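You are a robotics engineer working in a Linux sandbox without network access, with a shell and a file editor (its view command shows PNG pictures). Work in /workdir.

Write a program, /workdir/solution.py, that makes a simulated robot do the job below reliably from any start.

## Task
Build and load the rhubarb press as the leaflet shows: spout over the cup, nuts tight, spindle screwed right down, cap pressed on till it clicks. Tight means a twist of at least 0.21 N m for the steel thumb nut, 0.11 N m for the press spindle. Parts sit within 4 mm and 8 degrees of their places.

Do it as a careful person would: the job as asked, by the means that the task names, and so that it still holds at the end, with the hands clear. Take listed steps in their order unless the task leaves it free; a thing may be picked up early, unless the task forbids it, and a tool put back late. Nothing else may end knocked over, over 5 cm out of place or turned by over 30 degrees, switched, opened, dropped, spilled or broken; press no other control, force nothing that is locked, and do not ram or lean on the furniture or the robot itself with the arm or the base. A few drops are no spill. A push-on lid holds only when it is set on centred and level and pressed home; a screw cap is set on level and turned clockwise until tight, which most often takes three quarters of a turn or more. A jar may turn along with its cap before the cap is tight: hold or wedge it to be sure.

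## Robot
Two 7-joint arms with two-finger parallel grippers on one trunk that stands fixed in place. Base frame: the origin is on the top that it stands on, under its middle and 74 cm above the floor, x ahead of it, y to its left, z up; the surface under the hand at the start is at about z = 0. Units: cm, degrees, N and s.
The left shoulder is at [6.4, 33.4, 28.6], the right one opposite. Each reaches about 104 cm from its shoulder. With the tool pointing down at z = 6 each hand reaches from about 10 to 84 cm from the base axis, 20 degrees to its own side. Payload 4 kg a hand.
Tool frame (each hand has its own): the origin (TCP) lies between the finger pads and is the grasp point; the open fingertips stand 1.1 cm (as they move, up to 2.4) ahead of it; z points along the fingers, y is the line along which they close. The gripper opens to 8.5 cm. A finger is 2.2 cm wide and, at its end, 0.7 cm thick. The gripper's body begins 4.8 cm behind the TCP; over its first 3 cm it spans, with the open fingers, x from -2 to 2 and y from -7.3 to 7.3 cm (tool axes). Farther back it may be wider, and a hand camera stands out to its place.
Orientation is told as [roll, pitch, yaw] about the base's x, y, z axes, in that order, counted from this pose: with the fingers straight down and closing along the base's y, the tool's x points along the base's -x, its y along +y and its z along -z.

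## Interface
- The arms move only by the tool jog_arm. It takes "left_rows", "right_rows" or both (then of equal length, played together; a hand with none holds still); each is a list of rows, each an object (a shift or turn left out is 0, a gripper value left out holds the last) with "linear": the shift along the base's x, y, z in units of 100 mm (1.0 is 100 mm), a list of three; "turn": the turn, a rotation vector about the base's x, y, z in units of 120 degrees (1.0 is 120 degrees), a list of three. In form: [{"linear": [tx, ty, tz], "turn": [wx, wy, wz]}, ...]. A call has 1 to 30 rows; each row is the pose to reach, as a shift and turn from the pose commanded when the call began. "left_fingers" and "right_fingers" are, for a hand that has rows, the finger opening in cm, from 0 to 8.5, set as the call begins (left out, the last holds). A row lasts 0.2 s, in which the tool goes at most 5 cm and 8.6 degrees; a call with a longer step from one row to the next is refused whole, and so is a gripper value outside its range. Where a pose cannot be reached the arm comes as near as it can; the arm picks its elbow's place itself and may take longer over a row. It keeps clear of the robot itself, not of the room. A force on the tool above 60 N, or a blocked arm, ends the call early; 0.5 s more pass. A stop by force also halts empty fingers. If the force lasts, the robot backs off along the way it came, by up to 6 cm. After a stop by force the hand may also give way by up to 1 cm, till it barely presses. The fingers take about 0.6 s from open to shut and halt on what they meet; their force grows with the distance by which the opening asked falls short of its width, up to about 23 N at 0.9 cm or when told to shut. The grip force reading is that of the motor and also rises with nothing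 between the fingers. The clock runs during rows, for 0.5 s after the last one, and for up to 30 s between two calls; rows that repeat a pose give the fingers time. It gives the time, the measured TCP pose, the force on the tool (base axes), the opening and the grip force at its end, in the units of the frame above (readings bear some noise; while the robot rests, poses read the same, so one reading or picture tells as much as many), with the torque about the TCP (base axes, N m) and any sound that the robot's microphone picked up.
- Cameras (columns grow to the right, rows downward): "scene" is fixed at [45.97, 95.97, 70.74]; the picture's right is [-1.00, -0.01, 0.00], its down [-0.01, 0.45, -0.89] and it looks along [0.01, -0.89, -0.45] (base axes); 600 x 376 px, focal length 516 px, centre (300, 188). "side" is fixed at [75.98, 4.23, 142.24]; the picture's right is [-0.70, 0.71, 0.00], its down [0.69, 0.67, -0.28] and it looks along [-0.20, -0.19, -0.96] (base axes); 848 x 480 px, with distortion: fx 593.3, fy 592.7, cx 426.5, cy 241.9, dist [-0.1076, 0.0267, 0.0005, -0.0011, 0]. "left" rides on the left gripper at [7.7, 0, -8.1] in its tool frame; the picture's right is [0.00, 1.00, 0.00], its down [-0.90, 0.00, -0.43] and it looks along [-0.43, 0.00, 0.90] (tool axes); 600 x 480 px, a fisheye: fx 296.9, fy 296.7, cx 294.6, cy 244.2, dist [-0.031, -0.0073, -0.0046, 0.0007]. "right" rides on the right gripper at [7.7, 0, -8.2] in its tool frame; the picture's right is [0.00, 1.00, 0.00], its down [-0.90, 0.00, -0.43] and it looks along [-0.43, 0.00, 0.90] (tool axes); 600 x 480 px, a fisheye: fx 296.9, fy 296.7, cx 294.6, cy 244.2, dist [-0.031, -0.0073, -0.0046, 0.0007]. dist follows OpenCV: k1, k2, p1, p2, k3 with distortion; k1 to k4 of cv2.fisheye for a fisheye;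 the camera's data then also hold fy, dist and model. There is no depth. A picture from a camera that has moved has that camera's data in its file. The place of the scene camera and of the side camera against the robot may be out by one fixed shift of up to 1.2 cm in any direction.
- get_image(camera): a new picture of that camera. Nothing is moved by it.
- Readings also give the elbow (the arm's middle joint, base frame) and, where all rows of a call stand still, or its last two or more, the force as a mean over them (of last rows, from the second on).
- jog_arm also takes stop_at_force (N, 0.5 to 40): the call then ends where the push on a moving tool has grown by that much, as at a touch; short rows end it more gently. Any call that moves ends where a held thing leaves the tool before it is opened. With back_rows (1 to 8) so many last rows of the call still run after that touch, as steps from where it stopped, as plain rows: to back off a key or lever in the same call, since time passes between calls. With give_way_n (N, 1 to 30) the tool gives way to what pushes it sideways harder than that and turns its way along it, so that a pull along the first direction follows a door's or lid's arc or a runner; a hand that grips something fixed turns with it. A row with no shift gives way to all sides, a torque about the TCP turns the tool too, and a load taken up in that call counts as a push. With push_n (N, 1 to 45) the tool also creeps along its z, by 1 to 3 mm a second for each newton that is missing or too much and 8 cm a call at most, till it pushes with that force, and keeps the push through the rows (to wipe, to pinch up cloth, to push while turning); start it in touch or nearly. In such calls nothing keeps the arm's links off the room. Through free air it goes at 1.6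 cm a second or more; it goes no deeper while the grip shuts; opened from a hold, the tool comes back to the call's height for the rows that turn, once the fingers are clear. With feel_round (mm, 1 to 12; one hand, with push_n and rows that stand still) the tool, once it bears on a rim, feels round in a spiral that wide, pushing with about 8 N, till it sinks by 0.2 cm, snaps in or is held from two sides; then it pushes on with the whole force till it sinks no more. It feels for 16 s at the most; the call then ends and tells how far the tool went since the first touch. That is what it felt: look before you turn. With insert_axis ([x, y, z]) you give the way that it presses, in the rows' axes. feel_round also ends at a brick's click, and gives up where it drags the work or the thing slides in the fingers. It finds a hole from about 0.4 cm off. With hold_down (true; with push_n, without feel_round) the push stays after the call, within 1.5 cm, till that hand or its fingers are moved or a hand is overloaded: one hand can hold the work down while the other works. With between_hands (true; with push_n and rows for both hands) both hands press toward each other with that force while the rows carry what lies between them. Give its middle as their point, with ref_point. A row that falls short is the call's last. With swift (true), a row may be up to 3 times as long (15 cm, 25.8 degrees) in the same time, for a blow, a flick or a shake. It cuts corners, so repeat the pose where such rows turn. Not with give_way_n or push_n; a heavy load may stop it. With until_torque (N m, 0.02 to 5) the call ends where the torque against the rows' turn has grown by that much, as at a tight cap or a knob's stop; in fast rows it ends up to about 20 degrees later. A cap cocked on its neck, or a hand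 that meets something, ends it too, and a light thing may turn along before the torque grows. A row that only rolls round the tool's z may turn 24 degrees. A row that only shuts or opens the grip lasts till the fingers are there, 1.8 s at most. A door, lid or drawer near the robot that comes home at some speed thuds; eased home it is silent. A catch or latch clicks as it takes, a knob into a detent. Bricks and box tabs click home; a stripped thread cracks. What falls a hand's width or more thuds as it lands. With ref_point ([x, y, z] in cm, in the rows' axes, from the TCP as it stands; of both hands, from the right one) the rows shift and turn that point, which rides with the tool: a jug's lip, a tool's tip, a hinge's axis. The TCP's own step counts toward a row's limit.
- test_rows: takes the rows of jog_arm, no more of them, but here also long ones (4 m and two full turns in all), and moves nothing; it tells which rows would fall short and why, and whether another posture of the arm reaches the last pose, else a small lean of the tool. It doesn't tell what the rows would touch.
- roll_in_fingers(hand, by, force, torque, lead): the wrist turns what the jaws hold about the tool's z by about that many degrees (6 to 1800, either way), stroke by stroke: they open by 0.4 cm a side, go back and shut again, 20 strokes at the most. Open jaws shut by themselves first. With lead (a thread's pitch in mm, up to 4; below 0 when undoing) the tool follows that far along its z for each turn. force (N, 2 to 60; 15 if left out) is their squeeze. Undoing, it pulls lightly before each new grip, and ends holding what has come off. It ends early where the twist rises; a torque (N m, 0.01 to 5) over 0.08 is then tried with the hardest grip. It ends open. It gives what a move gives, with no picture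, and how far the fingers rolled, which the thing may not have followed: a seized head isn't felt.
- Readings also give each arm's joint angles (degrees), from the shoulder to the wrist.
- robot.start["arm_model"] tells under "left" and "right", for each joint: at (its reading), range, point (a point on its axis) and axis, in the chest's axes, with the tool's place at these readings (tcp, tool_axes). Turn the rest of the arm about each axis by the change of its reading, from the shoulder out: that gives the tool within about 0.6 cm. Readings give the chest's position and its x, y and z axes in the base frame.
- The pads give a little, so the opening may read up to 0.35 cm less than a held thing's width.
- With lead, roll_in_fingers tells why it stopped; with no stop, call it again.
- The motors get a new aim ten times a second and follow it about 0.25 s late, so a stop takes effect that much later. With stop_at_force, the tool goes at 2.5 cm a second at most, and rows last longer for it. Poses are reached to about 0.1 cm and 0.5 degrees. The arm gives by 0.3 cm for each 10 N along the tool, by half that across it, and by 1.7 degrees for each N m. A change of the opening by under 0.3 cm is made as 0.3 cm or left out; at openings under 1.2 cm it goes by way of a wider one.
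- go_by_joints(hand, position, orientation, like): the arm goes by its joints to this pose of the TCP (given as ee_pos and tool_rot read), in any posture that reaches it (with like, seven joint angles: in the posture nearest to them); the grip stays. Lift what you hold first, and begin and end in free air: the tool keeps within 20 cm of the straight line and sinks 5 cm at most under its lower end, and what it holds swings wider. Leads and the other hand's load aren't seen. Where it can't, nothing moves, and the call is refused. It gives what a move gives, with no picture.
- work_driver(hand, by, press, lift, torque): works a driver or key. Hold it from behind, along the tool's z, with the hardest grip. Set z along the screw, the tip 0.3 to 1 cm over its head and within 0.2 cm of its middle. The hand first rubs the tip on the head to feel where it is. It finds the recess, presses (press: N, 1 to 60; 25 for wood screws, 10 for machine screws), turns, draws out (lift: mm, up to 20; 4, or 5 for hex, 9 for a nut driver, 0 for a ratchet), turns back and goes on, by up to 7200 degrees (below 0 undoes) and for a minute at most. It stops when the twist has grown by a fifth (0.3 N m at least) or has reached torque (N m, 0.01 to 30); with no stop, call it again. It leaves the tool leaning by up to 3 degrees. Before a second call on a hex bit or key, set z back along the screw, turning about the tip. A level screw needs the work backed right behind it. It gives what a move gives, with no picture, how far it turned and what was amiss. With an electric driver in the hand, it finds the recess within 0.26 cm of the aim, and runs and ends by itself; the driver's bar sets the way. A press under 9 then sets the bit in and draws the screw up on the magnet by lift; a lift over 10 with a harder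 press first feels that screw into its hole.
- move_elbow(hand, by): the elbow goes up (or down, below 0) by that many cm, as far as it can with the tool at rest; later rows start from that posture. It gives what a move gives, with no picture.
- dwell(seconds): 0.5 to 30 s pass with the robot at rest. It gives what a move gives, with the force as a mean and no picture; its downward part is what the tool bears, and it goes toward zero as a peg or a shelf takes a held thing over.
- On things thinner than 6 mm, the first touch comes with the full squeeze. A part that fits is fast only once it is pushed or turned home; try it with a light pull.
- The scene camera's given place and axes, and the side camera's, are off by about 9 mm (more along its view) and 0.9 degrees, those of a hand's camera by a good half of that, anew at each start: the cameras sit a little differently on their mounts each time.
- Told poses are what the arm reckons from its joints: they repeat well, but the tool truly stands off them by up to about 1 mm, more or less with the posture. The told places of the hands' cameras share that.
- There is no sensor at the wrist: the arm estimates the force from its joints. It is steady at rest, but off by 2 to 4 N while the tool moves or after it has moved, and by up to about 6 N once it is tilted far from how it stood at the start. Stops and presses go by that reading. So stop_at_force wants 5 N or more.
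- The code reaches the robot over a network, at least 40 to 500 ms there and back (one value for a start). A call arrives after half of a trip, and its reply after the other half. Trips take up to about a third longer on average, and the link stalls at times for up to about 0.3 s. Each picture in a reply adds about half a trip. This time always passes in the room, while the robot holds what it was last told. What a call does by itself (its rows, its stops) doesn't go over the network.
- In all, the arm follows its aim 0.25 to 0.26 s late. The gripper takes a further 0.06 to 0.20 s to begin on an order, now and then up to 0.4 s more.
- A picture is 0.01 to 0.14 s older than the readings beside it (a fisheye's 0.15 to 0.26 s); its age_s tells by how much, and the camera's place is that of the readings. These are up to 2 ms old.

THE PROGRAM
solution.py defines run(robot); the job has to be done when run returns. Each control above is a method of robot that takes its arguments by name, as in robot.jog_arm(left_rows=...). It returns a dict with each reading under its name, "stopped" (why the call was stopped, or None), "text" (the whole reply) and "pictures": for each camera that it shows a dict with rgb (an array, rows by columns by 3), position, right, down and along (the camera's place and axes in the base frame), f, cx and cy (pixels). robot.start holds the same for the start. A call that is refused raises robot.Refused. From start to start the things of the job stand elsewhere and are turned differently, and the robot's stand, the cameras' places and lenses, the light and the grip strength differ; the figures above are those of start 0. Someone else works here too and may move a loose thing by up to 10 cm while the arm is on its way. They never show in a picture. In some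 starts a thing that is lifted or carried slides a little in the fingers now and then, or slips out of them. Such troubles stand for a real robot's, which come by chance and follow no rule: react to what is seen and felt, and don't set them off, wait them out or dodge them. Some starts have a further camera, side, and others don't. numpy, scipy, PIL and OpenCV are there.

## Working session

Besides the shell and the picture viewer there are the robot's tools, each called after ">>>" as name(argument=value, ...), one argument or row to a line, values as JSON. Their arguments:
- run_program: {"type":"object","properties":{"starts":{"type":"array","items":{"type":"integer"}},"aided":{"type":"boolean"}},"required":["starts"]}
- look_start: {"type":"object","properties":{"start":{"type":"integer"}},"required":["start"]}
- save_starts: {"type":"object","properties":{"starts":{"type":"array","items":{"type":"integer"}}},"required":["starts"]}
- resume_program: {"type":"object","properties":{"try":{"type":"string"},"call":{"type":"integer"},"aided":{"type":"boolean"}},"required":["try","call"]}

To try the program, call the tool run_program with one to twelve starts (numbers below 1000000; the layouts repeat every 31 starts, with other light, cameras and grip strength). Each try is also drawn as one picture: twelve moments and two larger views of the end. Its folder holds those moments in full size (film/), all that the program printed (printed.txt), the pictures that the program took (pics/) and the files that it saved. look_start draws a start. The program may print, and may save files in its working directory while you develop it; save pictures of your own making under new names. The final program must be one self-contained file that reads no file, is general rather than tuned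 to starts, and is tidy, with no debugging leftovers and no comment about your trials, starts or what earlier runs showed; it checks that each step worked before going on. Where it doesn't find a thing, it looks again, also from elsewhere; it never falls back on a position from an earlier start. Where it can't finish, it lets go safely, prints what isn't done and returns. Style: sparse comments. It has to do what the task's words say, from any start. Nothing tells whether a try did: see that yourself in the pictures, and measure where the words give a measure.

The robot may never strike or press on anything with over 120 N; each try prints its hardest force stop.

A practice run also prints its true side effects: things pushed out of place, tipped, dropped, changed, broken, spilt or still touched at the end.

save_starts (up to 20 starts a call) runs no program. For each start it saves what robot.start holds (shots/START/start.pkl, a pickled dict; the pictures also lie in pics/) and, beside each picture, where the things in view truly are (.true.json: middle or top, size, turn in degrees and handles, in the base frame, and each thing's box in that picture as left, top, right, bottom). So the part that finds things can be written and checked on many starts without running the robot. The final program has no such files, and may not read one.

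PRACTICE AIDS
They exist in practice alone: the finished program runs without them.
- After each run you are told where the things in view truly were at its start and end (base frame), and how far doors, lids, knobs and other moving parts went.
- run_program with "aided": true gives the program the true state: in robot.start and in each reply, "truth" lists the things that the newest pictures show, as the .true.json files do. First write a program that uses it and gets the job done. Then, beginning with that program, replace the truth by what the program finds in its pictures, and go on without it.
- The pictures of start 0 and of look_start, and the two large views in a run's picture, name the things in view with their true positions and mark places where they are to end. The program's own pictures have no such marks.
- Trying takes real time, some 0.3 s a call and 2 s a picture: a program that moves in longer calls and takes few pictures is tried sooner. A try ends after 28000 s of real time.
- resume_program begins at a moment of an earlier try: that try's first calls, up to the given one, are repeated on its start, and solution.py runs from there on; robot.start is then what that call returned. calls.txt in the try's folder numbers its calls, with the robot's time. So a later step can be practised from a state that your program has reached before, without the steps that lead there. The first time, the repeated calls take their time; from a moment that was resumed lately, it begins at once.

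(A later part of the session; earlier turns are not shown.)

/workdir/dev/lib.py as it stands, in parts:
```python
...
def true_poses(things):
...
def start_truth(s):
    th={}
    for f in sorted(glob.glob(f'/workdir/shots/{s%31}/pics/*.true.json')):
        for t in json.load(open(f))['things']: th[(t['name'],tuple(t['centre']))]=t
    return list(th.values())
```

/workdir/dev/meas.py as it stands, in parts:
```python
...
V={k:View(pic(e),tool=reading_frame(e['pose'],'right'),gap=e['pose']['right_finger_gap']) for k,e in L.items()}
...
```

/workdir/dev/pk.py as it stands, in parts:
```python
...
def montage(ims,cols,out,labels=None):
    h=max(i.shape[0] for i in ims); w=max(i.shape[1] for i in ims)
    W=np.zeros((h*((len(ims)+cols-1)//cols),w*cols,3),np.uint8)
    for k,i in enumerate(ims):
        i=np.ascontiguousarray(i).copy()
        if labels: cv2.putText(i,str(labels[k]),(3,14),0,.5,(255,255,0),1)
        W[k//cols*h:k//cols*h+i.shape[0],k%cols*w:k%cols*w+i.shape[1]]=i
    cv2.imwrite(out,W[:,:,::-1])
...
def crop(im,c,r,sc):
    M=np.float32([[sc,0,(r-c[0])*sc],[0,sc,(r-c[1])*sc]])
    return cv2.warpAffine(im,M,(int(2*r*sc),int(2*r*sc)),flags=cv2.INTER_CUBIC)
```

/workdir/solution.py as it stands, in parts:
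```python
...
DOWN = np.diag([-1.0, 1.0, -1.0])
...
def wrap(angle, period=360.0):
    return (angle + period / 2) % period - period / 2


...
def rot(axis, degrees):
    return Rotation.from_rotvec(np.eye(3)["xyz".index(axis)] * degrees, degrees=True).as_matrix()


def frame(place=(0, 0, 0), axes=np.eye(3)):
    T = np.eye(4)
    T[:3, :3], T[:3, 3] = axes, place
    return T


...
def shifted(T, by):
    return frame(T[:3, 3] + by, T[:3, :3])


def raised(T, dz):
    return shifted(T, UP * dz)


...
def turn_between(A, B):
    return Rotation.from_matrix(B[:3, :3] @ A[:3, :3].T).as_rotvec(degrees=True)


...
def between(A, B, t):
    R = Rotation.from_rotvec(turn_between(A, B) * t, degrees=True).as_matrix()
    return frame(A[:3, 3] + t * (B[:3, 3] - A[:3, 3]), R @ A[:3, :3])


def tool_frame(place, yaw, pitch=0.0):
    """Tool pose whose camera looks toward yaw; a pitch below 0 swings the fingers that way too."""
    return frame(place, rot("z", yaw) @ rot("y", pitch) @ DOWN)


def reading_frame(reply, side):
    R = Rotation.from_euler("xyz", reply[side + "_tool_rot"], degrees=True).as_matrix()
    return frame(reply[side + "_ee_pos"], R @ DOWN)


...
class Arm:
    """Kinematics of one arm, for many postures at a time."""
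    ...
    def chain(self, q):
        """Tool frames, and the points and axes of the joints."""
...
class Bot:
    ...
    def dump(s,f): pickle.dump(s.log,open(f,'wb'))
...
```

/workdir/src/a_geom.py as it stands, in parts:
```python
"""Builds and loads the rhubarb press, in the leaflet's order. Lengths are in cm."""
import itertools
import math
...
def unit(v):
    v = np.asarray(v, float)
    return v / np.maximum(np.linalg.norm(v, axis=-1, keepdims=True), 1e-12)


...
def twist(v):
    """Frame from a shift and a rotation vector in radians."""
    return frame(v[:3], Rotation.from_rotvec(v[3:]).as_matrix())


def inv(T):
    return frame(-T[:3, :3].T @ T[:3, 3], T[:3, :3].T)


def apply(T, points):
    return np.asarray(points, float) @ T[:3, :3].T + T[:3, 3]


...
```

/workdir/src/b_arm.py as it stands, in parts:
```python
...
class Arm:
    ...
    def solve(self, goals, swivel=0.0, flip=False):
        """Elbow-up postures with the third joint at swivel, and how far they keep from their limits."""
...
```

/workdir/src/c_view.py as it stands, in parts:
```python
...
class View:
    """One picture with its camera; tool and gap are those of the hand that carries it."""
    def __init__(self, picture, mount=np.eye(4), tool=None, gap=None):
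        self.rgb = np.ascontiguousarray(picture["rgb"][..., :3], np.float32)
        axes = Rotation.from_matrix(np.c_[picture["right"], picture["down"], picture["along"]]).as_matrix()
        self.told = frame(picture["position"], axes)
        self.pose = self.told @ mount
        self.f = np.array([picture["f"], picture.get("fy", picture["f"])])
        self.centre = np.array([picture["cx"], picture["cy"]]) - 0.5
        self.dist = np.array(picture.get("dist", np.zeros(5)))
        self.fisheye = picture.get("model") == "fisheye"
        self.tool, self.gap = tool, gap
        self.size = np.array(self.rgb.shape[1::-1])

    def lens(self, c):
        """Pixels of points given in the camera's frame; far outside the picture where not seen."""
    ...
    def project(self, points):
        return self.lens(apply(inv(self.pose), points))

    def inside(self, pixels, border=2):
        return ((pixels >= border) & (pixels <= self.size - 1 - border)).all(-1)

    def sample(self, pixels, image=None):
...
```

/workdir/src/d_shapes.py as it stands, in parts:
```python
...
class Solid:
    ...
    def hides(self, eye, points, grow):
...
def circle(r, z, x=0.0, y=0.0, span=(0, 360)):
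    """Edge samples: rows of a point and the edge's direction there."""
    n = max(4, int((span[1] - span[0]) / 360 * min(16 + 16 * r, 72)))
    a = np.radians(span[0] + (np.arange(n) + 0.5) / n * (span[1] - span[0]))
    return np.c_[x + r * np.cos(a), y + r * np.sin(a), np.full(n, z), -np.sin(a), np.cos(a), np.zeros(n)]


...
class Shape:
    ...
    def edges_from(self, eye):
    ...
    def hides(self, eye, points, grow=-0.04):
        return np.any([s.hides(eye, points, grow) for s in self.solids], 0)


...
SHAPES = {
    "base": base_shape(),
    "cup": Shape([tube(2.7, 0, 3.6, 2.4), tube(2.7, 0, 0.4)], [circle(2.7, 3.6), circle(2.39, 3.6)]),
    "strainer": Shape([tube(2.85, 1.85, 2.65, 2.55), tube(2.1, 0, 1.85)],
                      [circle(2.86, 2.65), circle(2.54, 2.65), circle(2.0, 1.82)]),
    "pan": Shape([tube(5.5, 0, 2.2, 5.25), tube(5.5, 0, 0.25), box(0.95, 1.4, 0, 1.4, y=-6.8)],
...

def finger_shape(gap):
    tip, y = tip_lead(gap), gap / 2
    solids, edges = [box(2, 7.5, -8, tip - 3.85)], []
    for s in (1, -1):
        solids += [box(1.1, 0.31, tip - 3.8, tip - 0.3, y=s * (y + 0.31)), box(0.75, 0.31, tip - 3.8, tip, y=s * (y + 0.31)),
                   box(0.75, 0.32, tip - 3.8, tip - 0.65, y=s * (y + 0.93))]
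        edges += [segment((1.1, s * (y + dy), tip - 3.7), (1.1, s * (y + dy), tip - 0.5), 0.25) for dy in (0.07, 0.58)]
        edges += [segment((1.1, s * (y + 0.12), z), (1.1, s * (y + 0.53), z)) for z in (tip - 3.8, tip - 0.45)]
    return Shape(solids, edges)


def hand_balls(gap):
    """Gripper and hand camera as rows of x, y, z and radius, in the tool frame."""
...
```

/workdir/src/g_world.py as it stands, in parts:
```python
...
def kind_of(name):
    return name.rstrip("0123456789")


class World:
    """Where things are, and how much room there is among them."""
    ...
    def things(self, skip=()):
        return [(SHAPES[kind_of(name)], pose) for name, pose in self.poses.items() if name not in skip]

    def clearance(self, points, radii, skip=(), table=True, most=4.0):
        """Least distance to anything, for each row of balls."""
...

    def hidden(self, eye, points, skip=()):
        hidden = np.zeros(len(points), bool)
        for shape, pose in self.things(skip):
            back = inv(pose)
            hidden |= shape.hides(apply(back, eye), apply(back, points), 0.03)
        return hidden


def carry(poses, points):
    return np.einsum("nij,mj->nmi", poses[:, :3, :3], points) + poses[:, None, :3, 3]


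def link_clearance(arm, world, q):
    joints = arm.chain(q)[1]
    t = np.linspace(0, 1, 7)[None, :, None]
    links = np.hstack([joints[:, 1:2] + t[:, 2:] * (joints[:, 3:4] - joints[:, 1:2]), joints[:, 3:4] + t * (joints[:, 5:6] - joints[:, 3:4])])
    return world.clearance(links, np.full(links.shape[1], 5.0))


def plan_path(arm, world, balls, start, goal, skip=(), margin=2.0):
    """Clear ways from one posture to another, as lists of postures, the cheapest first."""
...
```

View /workdir/pics/m1.png

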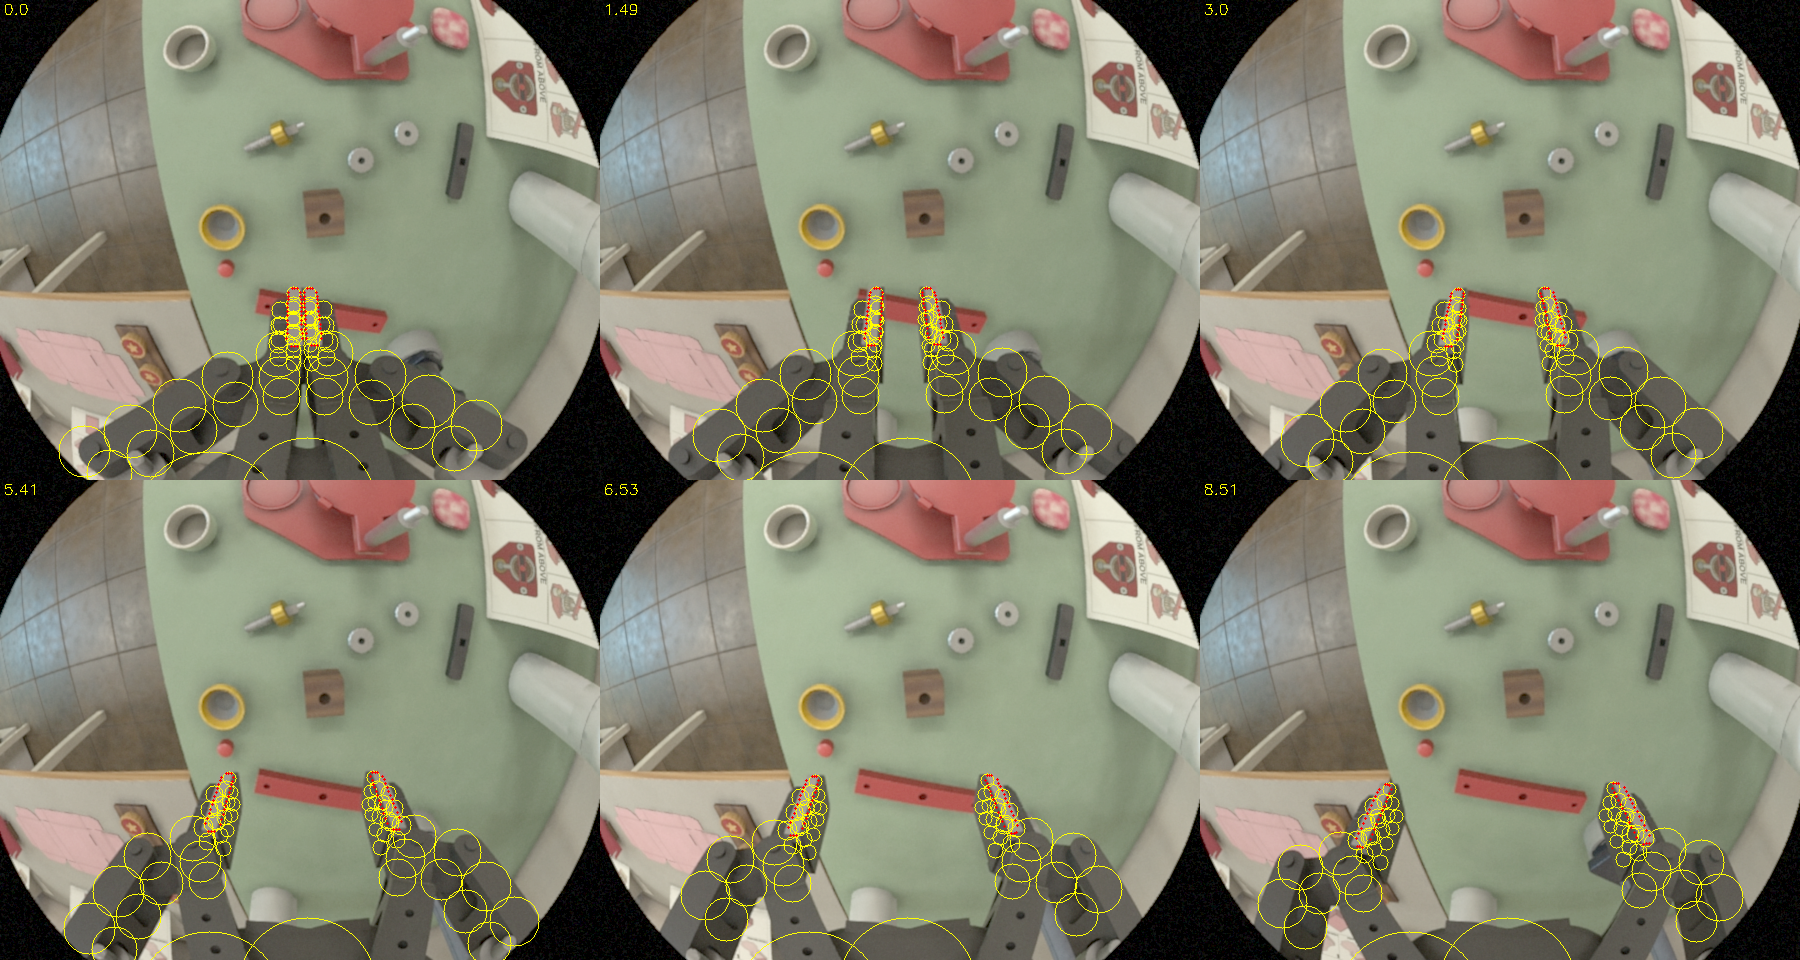

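```bash
cd /workdir; cat > src/e_fit.py <<'E'
# ---------------------------------------------------------------- fitting shapes to pictures

def find_edges(view, pixels, normals, reach):
    """Offsets along the normals to the likeliest edges, and the contrast there."""
    steps = np.arange(-math.ceil(reach) - 2, math.ceil(reach) + 2.1, 0.5)
    grid = pixels[:, None] + steps[:, None] * normals[:, None]
    along = normals[:, None, ::-1] * [1, -1]
    profile = sum(view.sample(grid + k * along) for k in (-1, 0, 1)) / 3
    slope = 2 * np.linalg.norm(ndimage.gaussian_filter1d(profile, 1.2, axis=1, order=1), axis=2)
    slope /= np.sqrt(np.linalg.norm(profile, axis=2).mean(1, keepdims=True) * view.level) + 1e-6
    peaks = (slope >= np.roll(slope, 1, 1)) & (slope > np.roll(slope, -1, 1)) & (np.abs(steps) <= reach)
    merit = np.where(peaks, np.sqrt(slope) * np.exp(-(steps / reach) ** 2), 0)
    rows, best = np.arange(len(pixels)), np.clip(merit.argmax(1), 1, len(steps) - 2)
    a, b, c = (slope[rows, best + k] for k in (-1, 0, 1))
    return steps[best] + np.clip(0.25 * (a - c) / np.minimum(a - 2 * b + c, -1e-9), -0.5, 0.5), np.where(merit.any(1), b, 0)


class Sight:
    """A shape in one picture; where(x) gives its pose in the camera's frame for the unknowns x."""

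    def __init__(self, view, shape, where, hidden=None):
        self.view, self.shape, self.where, self.hidden = view, shape, where, hidden

    def pixels(self, x):
        return self.view.lens(apply(self.where(x), self.points))

    def match(self, x, reach):
        T = self.where(x)
        eye = inv(T)[:3, 3]
        edges = self.shape.edges_from(eye)
        points = apply(T, edges[:, :3])
        seen = self.view.inside(self.view.lens(points), 5) & ~self.shape.hides(eye, edges[:, :3] + 0.06 * unit(eye - edges[:, :3]))
        if self.hidden is not None and seen.any():
            seen[seen] = ~self.hidden(self.view, apply(self.view.pose, points[seen]))
        self.points, self.share = edges[seen, :3], seen.mean()
        self.normals, self.found, self.contrast = np.zeros((0, 2)), np.zeros((0, 2)), np.zeros(0)
        if seen.any():
            pixels = self.pixels(x)
            self.normals = unit(self.view.lens(apply(T, self.points + 0.02 * edges[seen, 3:])) - pixels)[:, ::-1] * [1, -1]
            offsets, self.contrast = find_edges(self.view, pixels, self.normals, reach)
            self.found = pixels + offsets[:, None] * self.normals

    def misses(self, x):
        return ((self.pixels(x) - self.found) * self.normals).sum(1)


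class Fit:
    """Moves the unknowns, each within about its spread, till the shapes lie on the pictures' edges."""

    def __init__(self, sights, spread, reaches=(4, 3, 2, 1.5), guess=None):
        spread = np.array(spread, float)
        free = np.flatnonzero(spread)
        x = np.zeros(len(spread)) if guess is None else np.array(guess, float)

        def misses(x):
            return np.concatenate([s.misses(x) for s in sights])

        for reach in reaches:
            for sight in sights:
                sight.match(x, reach)
            trust = np.clip(np.concatenate([s.contrast for s in sights]) / 0.02 - 0.5, 0, 1)
            r = misses(x)
            J = np.array([(misses(x + 1e-4 * np.eye(len(x))[i]) - r) / 1e-4 for i in free]).T
            step = np.zeros(len(free))
            for scale in (1.0, 0.6, 0.4, 0.3, 0.25):
                w = trust / (1 + ((r + J @ step) / (scale * reach)) ** 2) ** 2
                H = J.T @ (J * w[:, None]) + np.diag(spread[free] ** -2.0)
                step = -np.linalg.solve(H, J.T @ (w * r) + x[free] / spread[free] ** 2)
            x[free] += step
        self.x, self.sights = x, sights
        self.doubt = np.zeros(len(x))
        self.doubt[free] = np.sqrt(np.diag(np.linalg.inv(H)))
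        hits = trust * np.exp(-(misses(x) / 0.9) ** 2)
        self.count, self.hits = len(hits), hits.sum()
        self.support = self.hits / (self.count + 4)
E
python3 - <<'E'
import re
p='/workdir/src/c_view.py'; s=open(p).read()
s=s.replace('''        self.size = np.array(self.rgb.shape[1::-1])
''','''        self.size = np.array(self.rgb.shape[1::-1])
        self.level = float(np.median(np.linalg.norm(self.rgb[60:-120:8, 120:-120:8], axis=2)))
''')
open(p,'w').write(s)
p='/workdir/src/d_shapes.py'; s=open(p).read()
s=s.replace('''def finger_shape(gap):''','''@functools.lru_cache(maxsize=64)
def finger_shape(gap):''')
open(p,'w').write(s)
p='/workdir/src/a_geom.py'; s=open(p).read()
s=s.replace('import itertools','import functools\nimport itertools')
open(p,'w').write(s)
p='/workdir/src/g_world.py'; s=open(p).read()
s=s.replace('''    def hidden(self, eye, points, skip=()):
        hidden = np.zeros(len(points), bool)
        for shape, pose in self.things(skip):
            back = inv(pose)
            hidden |= shape.hides(apply(back, eye), apply(back, points), 0.03)
        return hidden
''','''    def hidden(self, view, points, skip=(), also=(), grow=0.08):
        """Which points the fingers or other things hide from a view."""
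        eye, hidden = view.pose[:3, 3], np.zeros(len(points), bool)
        rays = unit(points - eye)
        fingers = [] if view.tool is None else [(finger_shape(view.gap), view.tool)]
        for shape, pose in [*self.things(skip), *fingers, *also]:
            near = np.linalg.norm(np.cross(rays, apply(pose, shape.middle) - eye), axis=1) < shape.reach + 2 * grow
            if near.any():
                back = inv(pose)
                hidden[near] |= shape.hides(apply(back, eye), apply(back, points[near] - 3 * grow * rays[near]), grow)
        return hidden
''')
open(p,'w').write(s)
E
cat >> dev/lib.py <<'E'
def draw_fit(fit,size=400,maxn=8,out=None,pad=10):
    ims=[]
    for s in fit.sights[:maxn]:
        if len(s.points)<3: continue
        px=s.pixels(fit.x); c=(px.min(0)+px.max(0))/2; rr=(px.max(0)-px.min(0)).max()/2+pad; sc=size/2/rr
        im=crop((255*(s.view.rgb/255)**.7).astype(np.uint8),c,rr,sc); im=cv2.resize(im,(size,size))
        for q,m,k in zip((px-c+rr)*sc,s.misses(fit.x),s.contrast):
            cv2.circle(im,(int(round(q[0])),int(round(q[1]))),1,(0,255,255) if abs(m)<.7 and k>.02 else (255,255,0) if k>.02 else (255,0,255),-1)
        ims.append(im)
    if out: montage(ims,min(len(ims),1600//size),out)
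    return ims
E
cat > /tmp/t.py <<'E'
exec(open('/workdir/dev/meas.py').read())
P=true_poses(start_truth(0)); W=World(); W.poses=dict(P)
views=[v for k,v in V.items() if not k.startswith('grip')and not k.startswith('own-') and not k.startswith('own0')]
ims=[]
for n,T in P.items():
    if n in('spindle',): continue
    vv=[v for v in views if v.inside(v.project(T[:3,3]),60) and np.linalg.norm(v.pose[:3,3]-T[:3,3])<(30 if n not in('base','leaflet') else 45)][:4]
    if not vv: continue
    t=time.time()
    ss=[Sight(v,SHAPES[kind_of(n)],lambda x,v=v:inv(v.pose)@T@twist(x),lambda v,p:W.hidden(v,p,[n])) for v in vv]
    f=Fit(ss,[1,1,0,0,0,.1])
    print(n,len(vv),f.x[:2],np.degrees(f.x[5]).round(1),f.count,round(f.support,2),f.doubt[:2]*10,round(time.time()-t,2),np.percentile(np.concatenate([s.contrast for s in ss]),[10,50,90]))
    ims+=draw_fit(f,380,1)
montage(ims,5,'pics/m1.png')
E
python3 /tmp/t.py
```

```text
base 4 [-0.1  -0.02] -0.3 420 0.68 [0.09 0.1 ] 0.05 [0.09 0.13 0.19]
cup 4 [ 0.01 -0.05] 0.0 128 0.75 [0.11 0.11] 0.03 [0.14 0.23 0.38]
strainer 4 [-0.03 -0.06] 0.0 660 0.75 [0.05 0.04] 0.03 [0.07 0.16 0.29]
pan 4 [-0.09  0.1 ] 0.0 616 0.49 [0.09 0.11] 0.03 [0.   0.26 0.48]
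basket 4 [-0.03 -0.08] 0.1 256 0.71 [0.12 0.11] 0.03 [0.08 0.29 0.41]
bag1 4 [-0.13 -0.02] 2.5 183 0.4 [0.16 0.17] 0.02 [0.   0.1  0.18]
disc 2 [-0.    0.14] 0.0 124 0.68 [0.2  0.19] 0.01 [0.21 0.25 0.34]
bag2 1 [0.14 0.09] 0.2 51 0.47 [0.26 0.56] 0.01 [0.   0.1  0.17]
plate 4 [0.02 0.05] -11.2 488 0.76 [0.06 0.06] 0.03 [0.06 0.14 0.39]
beam 4 [0.04 0.01] 0.1 589 0.83 [0.08 0.05] 0.02 [0.07 0.15 0.29]
handle 3 [-0.01  0.02] 0.1 264 0.72 [0.14 0.1 ] 0.02 [0.08 0.16 0.28]
nut1 4 [ 0.01 -0.04] -0.0 244 0.63 [0.09 0.1 ] 0.02 [0.11 0.24 0.42]
nut2 4 [-0.02  0.02] -0.0 244 0.72 [0.1 0.1] 0.02 [0.15 0.3  0.53]
cap 4 [-0.08  0.  ] 0.0 255 0.67 [0.09 0.09] 0.02 [0.08 0.13 0.16]
leaflet 4 [-0.06  0.14] 0.4 143 0.52 [0.33 0.3 ] 0.02 [0.01 0.32 0.43]
```

View /workdir/pics/m1.png

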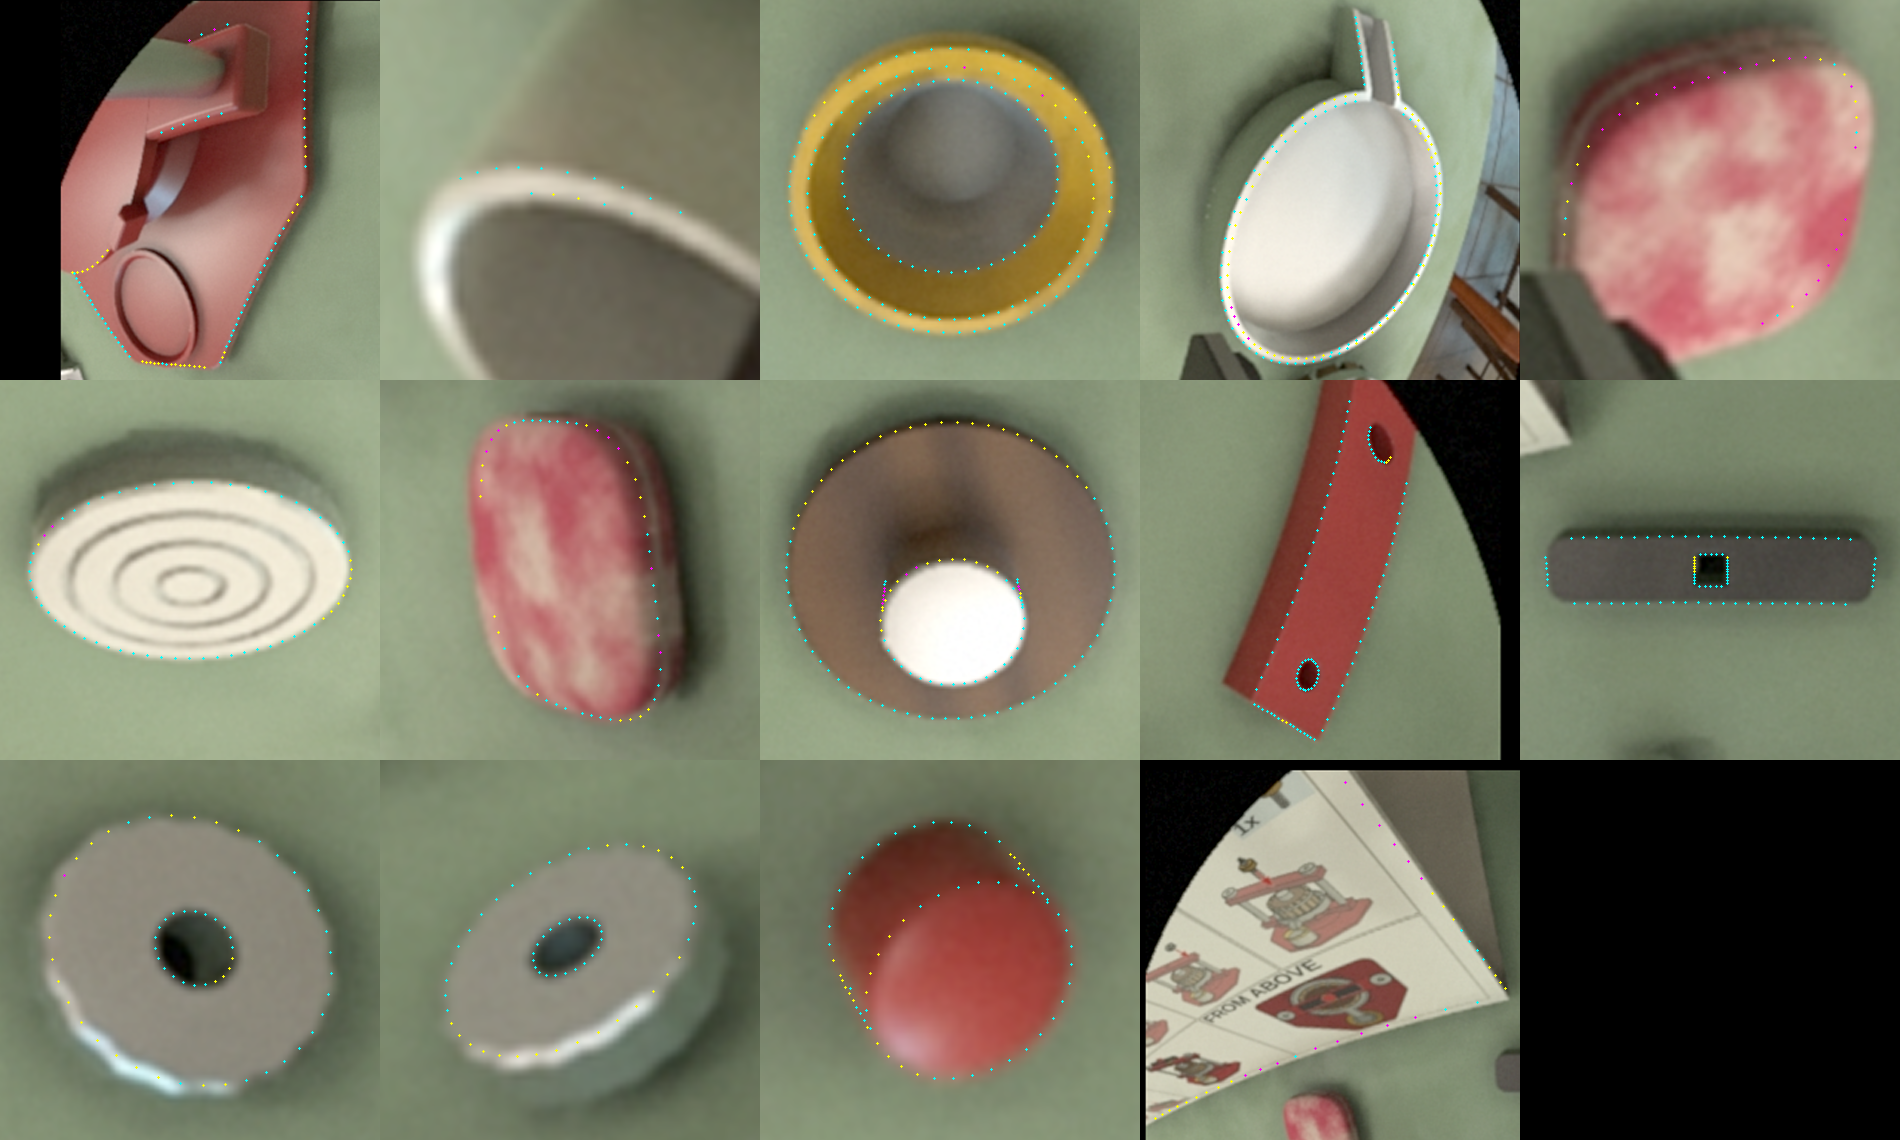

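```bash
cd /workdir; cat > src/h_hand.py <<'E'
# ---------------------------------------------------------------- one arm at work

class Trouble(Exception):
    """A step did not go as it should."""


class Hand:
    """One arm with its gripper, its camera and what it holds."""

    def __init__(self, robot, side, world):
        self.robot, self.side, self.world = robot, side, world
        self.arm = Arm(robot.start, side)
        self.reply = robot.start
        self.aim = self.pose
        self.camera = inv(self.pose) @ View(robot.start["pictures"][side]).told
        self.mount = np.eye(4)
        self.load, self.seat = None, None

    def reading(self, name):
        return np.array(self.reply[f"{self.side}_{name}"])

    pose = property(lambda self: reading_frame(self.reply, self.side))
    joints = property(lambda self: self.reading("joint angles"))
    gap = property(lambda self: float(self.reading("finger_gap")))
    force = property(lambda self: self.reading("contact_force"))

    def order(self, control, **arguments):
        self.reply = getattr(self.robot, control)(**arguments)
        return self.reply["stopped"]

    def jog(self, poses, fingers=None, **options):
        rows = [{"linear": list((T[:3, 3] - self.aim[:3, 3]) / 10), "turn": list(turn_between(self.aim, T) / 120)} for T in poses]
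        if fingers is not None:
            options[self.side + "_fingers"] = float(np.clip(fingers, 0, 8.5))
        stopped = self.order("jog_arm", **{self.side + "_rows": rows}, **options)
        strayed = np.linalg.norm(self.pose[:3, 3] - poses[-1][:3, 3]) > 0.5
        self.aim = self.pose if stopped or strayed or "push_n" in options or "give_way_n" in options else poses[-1]
        return stopped

    def slide(self, goal, step=2.5, **options):
        """Goes straight to a pose; tells why it stopped short, if it did."""
        start = self.aim
        n = max(1, math.ceil(max(np.linalg.norm(goal[:3, 3] - start[:3, 3]) / step, np.linalg.norm(turn_between(start, goal)) / 6)))
        poses = [between(start, goal, (i + 1) / n) for i in range(n)]
        for first in range(0, n, 30):
            stopped = self.jog(poses[first:first + 30], **options)
            if stopped:
                return stopped
        return None

    def fingers(self, gap):
        self.jog([self.aim] * 3, gap)

    def swing(self, q, goal=None):
        """Goes by the joints to a posture, in pieces that keep the tool near their chords."""
        way = np.linspace(self.joints, q, 25)
        poses = self.arm.chain(way)[0]
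        if goal is not None:
            poses[-1] = goal
        done = 0
        while done < 24:
            for end in range(24, done, -1):
                p = poses[done:end + 1, :3, 3]
                bow = np.linalg.norm(p - np.linspace(p[0], p[-1], len(p)), axis=1).max()
                if bow < 14 and p[:, 2].min() > min(p[0, 2], p[-1, 2]) - 3:
                    break
            angles = Rotation.from_matrix(poses[end, :3, :3] @ DOWN).as_euler("xyz", degrees=True)
            stopped = self.order("go_by_joints", hand=self.side, position=list(poses[end, :3, 3]), orientation=list(angles), like=list(way[end]))
            self.aim, done = self.pose if stopped else poses[end], end
            if stopped:
                raise Trouble("stopped on the way: " + stopped)

    def balls(self, gap=None):
        balls = hand_balls(self.gap if gap is None else gap)
        if self.load is None:
            return balls
        cloud = apply(self.seat, SHAPES[kind_of(self.load)].cloud)
        return np.vstack([balls, np.c_[cloud, np.zeros(len(cloud))]])

    def travel(self, q, goal=None):
        """Takes a clear way to a posture; tells whether there was one."""
        for path in itertools.islice(plan_path(self.arm, self.world, self.balls(), self.joints, q), 4):
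            try:
                for via in path:
                    self.swing(via, goal if via is q else None)
                return True
            except self.robot.Refused:
                if via is not path[0]:
                    return self.travel(q, goal)
        return False

    def options(self, poses, swivels=(0, 30, -30), room=1.5):
        """Postures for any of these poses that stand clear, as (posture, index, effort), the nearest first."""
        balls, found = self.balls(), []
        poses = np.array(poses)
        left = np.flatnonzero(self.world.clearance(carry(poses, balls[:, :3]), balls[:, 3]) > room)
        for swivel in swivels:
            if len(left):
                q, slack = self.arm.solve(poses[left], swivel)
                good = (slack > 0.6) & (link_clearance(self.arm, self.world, q) > 2)
                found += [(p, i, np.abs(p - self.joints).max() + abs(swivel)) for p, i in zip(q[good], left[good])]
                left = left[~good]
        return sorted(found, key=lambda option: option[2])

    def looking(self, at, yaw, pitch, distance):
        T = tool_frame((0, 0, 0), yaw, pitch)
        eye = T @ self.camera @ self.mount
        return shifted(T, at - distance * eye[:3, 2] - eye[:3, 3])

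    def look(self):
        picture = self.robot.get_image(camera=self.side)["pictures"][self.side]
        return View(picture, self.mount, self.pose, round(self.gap, 2))

    def park(self):
        """Folds the arm up over its own shoulder."""
        self.slide(raised(self.aim, 8))
        q = self.joints
        self.swing(np.array([q[0], -12, 0, 45, 0, 110, q[6]]))
E
cat > dev/ex_survey.py <<'E'
import pickle
def run(robot):
    np.set_printoptions(suppress=True,linewidth=200,precision=2)
    W=World(); W.clutter=lambda p:p[...,2]-27
    b=[t for t in robot.start['truth'] if t['name']=='press base'][0]
    B=frame(np.array(b['centre'])+rot('z',b['yaw'])@[0,3.5,-9.2],rot('z',b['yaw']))
    H=sorted((Hand(robot,s,W) for s in('left','right')),key=lambda h:np.linalg.norm(h.arm.shoulder[:2]-B[:2,3]))
    H[1].park(); h=H[0]; h.reply=H[1].reply
    log=[]
    def snap():
        p=robot.get_image(camera=h.side); log.append(dict(pic=p['pictures'][h.side],tool=h.pose,aim=h.aim,gap=h.gap,truth=p['truth'],side=h.side,q=h.joints)); return View(log[-1]['pic'],tool=h.pose,gap=round(h.gap,2))
    views=[]; used=[]
    for k in range(3):
        c=[(y,p) for y in range(0,360,15) for p in(25,10) if all(abs(wrap(y-u))>=90 for u in used)]
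        P=[h.looking(B[:3,3],y,p,43) for y,p in c]
        for q,i,e in h.options(P):
            if h.travel(q,P[i]): used.append(c[i][0]); views.append(snap()); break
        else: print('no calib view')
    g=np.arange(-60,61,2.); X,Y=np.meshgrid(g,g); cells=np.c_[X.ravel(),Y.ravel(),0*X.ravel()]+B[:3,3]*[1,1,0]
    rad=np.linalg.norm(cells[:,:2]-B[:2,3],axis=1)
    def chroma(v):
        px=v.project(cells); c=np.log(v.sample(px,cv2.GaussianBlur(v.rgb,(0,0),1))[:,]+3); return c[:,[0,2]]-c[:,1:2],v.inside(px)&~W.hidden(v,cells)
    for k in range(5):
        table=np.zeros(len(cells),bool); cov=np.zeros(len(cells))
        for v in views:
            ab,ok=chroma(v); ring=ok&(rad>12)&(rad<28); a0=np.median(ab[ring&(ab[:,0]<np.percentile(ab[ring,0],50))],0)
            table|=ok&(np.abs(ab-a0)<[.08,.12]).all(1)
            cov=np.maximum(cov,ok*(np.linalg.norm(cells[:,:2]-v.pose[:2,3],axis=1)<22))
        want=table&(cov==0)&(rad<55)
        gain=cv2.filter2D((want*(1.3-rad/60)).reshape(X.shape).astype(np.float32),-1,cv2.getStructuringElement(cv2.MORPH_ELLIPSE,(19,19)).astype(np.float32),borderType=cv2.BORDER_CONSTANT).ravel()*table
        for j in np.argsort(-gain)[:60:4]:
            c=[(y,p) for y in range(0,360,15) for p in(25,10)]
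            P=[h.looking(cells[j],y,p,42) for y,p in c]
            o=h.options(P)
            if o and h.travel(o[0][0],P[o[0][1]]): views.append(snap()); print(cells[j],gain[j],c[o[0][1]],h.reply['clock']); break
        else: print('no view')
    pickle.dump(log,open('survey.pkl','wb'))
E
cat src/[a-x]_*.py dev/ex_survey.py > solution.py
```

```text
(no output)
```

>>> run_program(
  starts=[0,4,24],
  aided=true,
)

```text
start 0: the program crashed; ended at 30 s after 14 calls; force stops 0; side effects: none; picture: runs/009_start0/film.png
truly, at the start (base frame, cm): press base middle [46.7, -28.9, 9.2], turned 135.0 degrees; juice cup middle [55.0, -15.1, 1.8], turned 80.0 degrees; juice strainer middle [38.6, 0.1, 1.3], turned 140.0 degrees; juice pan middle [68.7, -35.0, 1.1], turned -137.0 degrees; press basket middle [81.2, -41.6, 2.9], turned 146.0 degrees; rhubarb pulp bag middle [61.4, -44.9, 0.9], turned 146.0 degrees; drain disc middle [63.4, -65.4, 0.5], turned 34.0 degrees; rhubarb pulp bag middle [34.0, -38.9, 0.9], turned 35.0 degrees; press plate middle [51.6, -50.0, 1.4], turned -123.0 degrees; press beam middle [19.4, 2.7, 0.9], turned 26.0 degrees; press handle middle [20.8, -26.4, 0.7], turned -55.0 degrees; steel thumb nut middle [31.0, -16.7, 0.8], turned -29.0 degrees; steel thumb nut middle [29.1, -23.1, 0.8], turned -8.0 degrees; press spindle middle [40.4, -12.4, 1.4], turned 99.0 degrees; spindle cap middle [34.7, 5.6, 0.9], turned 128.0 degrees; rhubarb press leaflet middle [28.1, -53.8, 13.3], turned 135.0 degrees
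truly, at the end (base frame, cm): press base middle [46.7, -28.9, 9.2], turned 135.0 degrees; juice cup middle [55.0, -15.1, 1.8], turned 80.0 degrees; juice strainer middle [38.6, 0.1, 1.3], turned 140.0 degrees; juice pan middle [68.7, -35.0, 1.1], turned -137.0 degrees; press basket middle [81.2, -41.6, 2.9], turned 146.0 degrees; rhubarb pulp bag middle [61.4, -44.9, 0.9], turned 146.0 degrees; drain disc middle [63.4, -65.4, 0.5], turned 34.0 degrees; rhubarb pulp bag middle [34.0, -38.9, 0.9], turned 35.0 degrees; press plate middle [51.6, -50.0, 1.4], turned -123.0 degrees; press beam middle [19.4, 2.7, 0.9], turned 26.0 degrees; press handle middle [20.8, -26.4, 0.7], turned -55.0 degrees; steel thumb nut middle [31.0, -16.7, 0.8], turned -29.0 degrees; steel thumb nut middle [29.1, -23.1, 0.8], turned -8.0 degrees; press spindle middle [40.4, -12.4, 1.4], turned 99.0 degrees; spindle cap middle [34.7, 5.6, 0.9], turned 128.0 degrees; spindle holder middle [30.4, -9.2, 2.3], turned 135.0 degrees
[ 64.23 -61.37   0.  ] 141.59978 (150, 25) 21.5
[24.23 -1.37  0.  ] 131.39093 (270, 25) 25.8
[  0.23 -21.37   0.  ] 58.097324 (330, 25) 30.1
Traceback (most recent call last):
  File "solution.py", line 723, in run
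    ab,ok=chroma(v); ring=ok&(rad>12)&(rad<28); a0=np.median(ab[ring&(ab[:,0]<np.percentile(ab[ring,0],50))],0)
                                                                              ~~~~~~~~~~~~~^^^^^^^^^^^^^^^
IndexError: index -1 is out of bounds for axis 0 with size 0

start 4: the program crashed; ended at 32 s after 17 calls; force stops 0; side effects: none; picture: runs/009_start4/film.png
truly, at the start (base frame, cm): press base middle [42.8, 47.0, 9.2], turned -135.0 degrees; juice cup middle [21.1, 39.4, 1.8], turned 98.0 degrees; juice strainer middle [26.6, 55.2, 1.3], turned -120.0 degrees; juice pan middle [54.8, 62.8, 1.1], turned -61.0 degrees; press basket middle [59.3, 84.1, 2.9], turned -35.0 degrees; rhubarb pulp bag middle [61.4, 44.1, 0.9], turned -10.0 degrees; drain disc middle [72.4, 53.5, 0.5], turned 57.0 degrees; rhubarb pulp bag middle [43.1, 71.4, 0.9], turned 109.0 degrees; press plate middle [70.6, 73.2, 1.4], turned 155.0 degrees; press beam middle [17.0, 12.7, 0.9], turned -91.0 degrees; press handle middle [38.2, 19.0, 0.7], turned 33.0 degrees; steel thumb nut middle [30.7, 36.4, 0.8], turned -103.0 degrees; steel thumb nut middle [34.5, 31.9, 0.8], turned -45.0 degrees; press spindle middle [28.1, 30.2, 1.5], turned 75.0 degrees; spindle cap middle [14.8, 29.9, 0.9], turned 29.0 degrees; spindle holder middle [29.2, 25.2, 2.3], turned -115.0 degrees
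truly, at the end (base frame, cm): press base middle [42.8, 47.0, 9.2], turned -135.0 degrees; juice cup middle [21.1, 39.4, 1.8], turned 98.0 degrees; juice strainer middle [26.6, 55.2, 1.3], turned -120.0 degrees; juice pan middle [54.8, 62.8, 1.1], turned -61.0 degrees; press basket middle [59.3, 84.1, 2.9], turned -35.0 degrees; rhubarb pulp bag middle [61.4, 44.1, 0.9], turned -10.0 degrees; drain disc middle [72.4, 53.5, 0.5], turned 57.0 degrees; rhubarb pulp bag middle [43.1, 71.4, 0.9], turned 109.0 degrees; press plate middle [70.6, 73.2, 1.4], turned 155.0 degrees; press beam middle [17.0, 12.7, 0.9], turned -91.0 degrees; press handle middle [38.2, 19.0, 0.7], turned 33.0 degrees; steel thumb nut middle [30.7, 36.4, 0.8], turned -103.0 degrees; steel thumb nut middle [34.5, 31.9, 0.8], turned -45.0 degrees; press spindle middle [28.1, 30.2, 1.5], turned 75.0 degrees; spindle cap middle [14.8, 29.9, 0.9], turned 29.0 degrees; rhubarb press leaflet middle [75.3, 30.0, 13.3], turned -132.0 degrees
[37.27  8.53  0.  ] 164.55898 (105, 25) 19.1
[65.27 72.53  0.  ] 124.588776 (195, 25) 22.6
[11.27 24.53  0.  ] 72.03431 (45, 10) 28.4
[71.27  6.53  0.  ] 55.82184 (135, 25) 32.2
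Traceback (most recent call last):
  File "solution.py", line 723, in run
    ab,ok=chroma(v); ring=ok&(rad>12)&(rad<28); a0=np.median(ab[ring&(ab[:,0]<np.percentile(ab[ring,0],50))],0)
                                                                              ~~~~~~~~~~~~~^^^^^^^^^^^^^^^
IndexError: index -1 is out of bounds for axis 0 with size 0

start 24: the program ran to its end; ended at 47 s after 22 calls; force stops 0; side effects: none; picture: runs/009_start24/film.png
truly, at the start (base frame, cm): press base middle [22.5, -42.2, 9.2], turned -178.0 degrees; juice cup middle [35.9, -27.0, 1.8], turned -27.0 degrees; juice strainer middle [36.3, -13.4, 1.3], turned -41.0 degrees; juice pan middle [33.0, -62.9, 1.1], turned 91.0 degrees; press basket middle [39.5, -76.4, 2.9], turned -79.0 degrees; rhubarb pulp bag middle [6.7, -51.6, 0.9], turned 156.0 degrees; drain disc middle [23.5, -75.6, 0.5], turned -23.0 degrees; rhubarb pulp bag middle [38.6, -45.9, 0.9], turned -138.0 degrees; press plate middle [10.7, -60.8, 1.4], turned -82.0 degrees; press beam middle [17.1, 3.0, 0.9], turned -110.0 degrees; press handle middle [7.7, -13.6, 0.7], turned 91.0 degrees; steel thumb nut middle [24.6, -24.1, 0.8], turned -121.0 degrees; steel thumb nut middle [17.5, -19.4, 0.8], turned -117.0 degrees; press spindle middle [26.7, -16.2, 4.2], turned 95.0 degrees; spindle cap middle [24.9, 1.5, 0.9], turned -172.0 degrees; tart middle [59.8, 3.5, 1.9], turned 0.0 degrees
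truly, at the end (base frame, cm): press base middle [22.5, -42.2, 9.2], turned -178.0 degrees; juice cup middle [35.9, -27.0, 1.8], turned -27.0 degrees; juice strainer middle [36.3, -13.4, 1.3], turned -41.0 degrees; juice pan middle [33.0, -62.9, 1.1], turned 91.0 degrees; press basket middle [39.5, -76.4, 2.9], turned -79.0 degrees; rhubarb pulp bag middle [6.7, -51.6, 0.9], turned 156.0 degrees; drain disc middle [23.5, -75.6, 0.5], turned -23.0 degrees; rhubarb pulp bag middle [38.6, -45.9, 0.9], turned -138.0 degrees; press plate middle [10.7, -60.8, 1.4], turned -82.0 degrees; press beam middle [17.1, 3.0, 0.9], turned -110.0 degrees; press handle middle [7.7, -13.6, 0.7], turned 91.0 degrees; steel thumb nut middle [24.6, -24.1, 0.8], turned -121.0 degrees; steel thumb nut middle [17.5, -19.4, 0.8], turned -117.0 degrees; press spindle middle [26.7, -16.2, 4.2], turned 95.0 degrees; spindle cap middle [24.9, 1.5, 0.9], turned -172.0 degrees; spindle holder middle [26.7, -16.2, 2.3], turned 95.0 degrees
[ -1.38 -71.7    0.  ] 167.21509 (75, 25) 21.3
[ 18.62 -11.7    0.  ] 142.8191 (285, 25) 29.1
[ 30.62 -81.7    0.  ] 106.11379 (270, 10) 35.1
[-13.38 -55.7    0.  ] 42.828556 (210, 10) 39.5
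[36.62 -7.7   0.  ] 40.57661 (285, 25) 47.4
```

```bash
cd /workdir; python3 - <<'E'
p='dev/ex_survey.py'; s=open(p).read()
s=s.replace("a0=np.median(ab[ring&(ab[:,0]<np.percentile(ab[ring,0],50))],0)","a0=np.median(ab[ring&(ab[:,0]<np.percentile(ab[ring,0],50))],0) if v in views[:3] else a0")
s=s.replace("for k in range(5):","for k in range(4):").replace("; print(cells[j],gain[j],c[o[0][1]],h.reply['clock'])","")
open(p,'w').write(s)
E
cat src/[a-x]_*.py dev/ex_survey.py > solution.py
```

```text
(no output)
```

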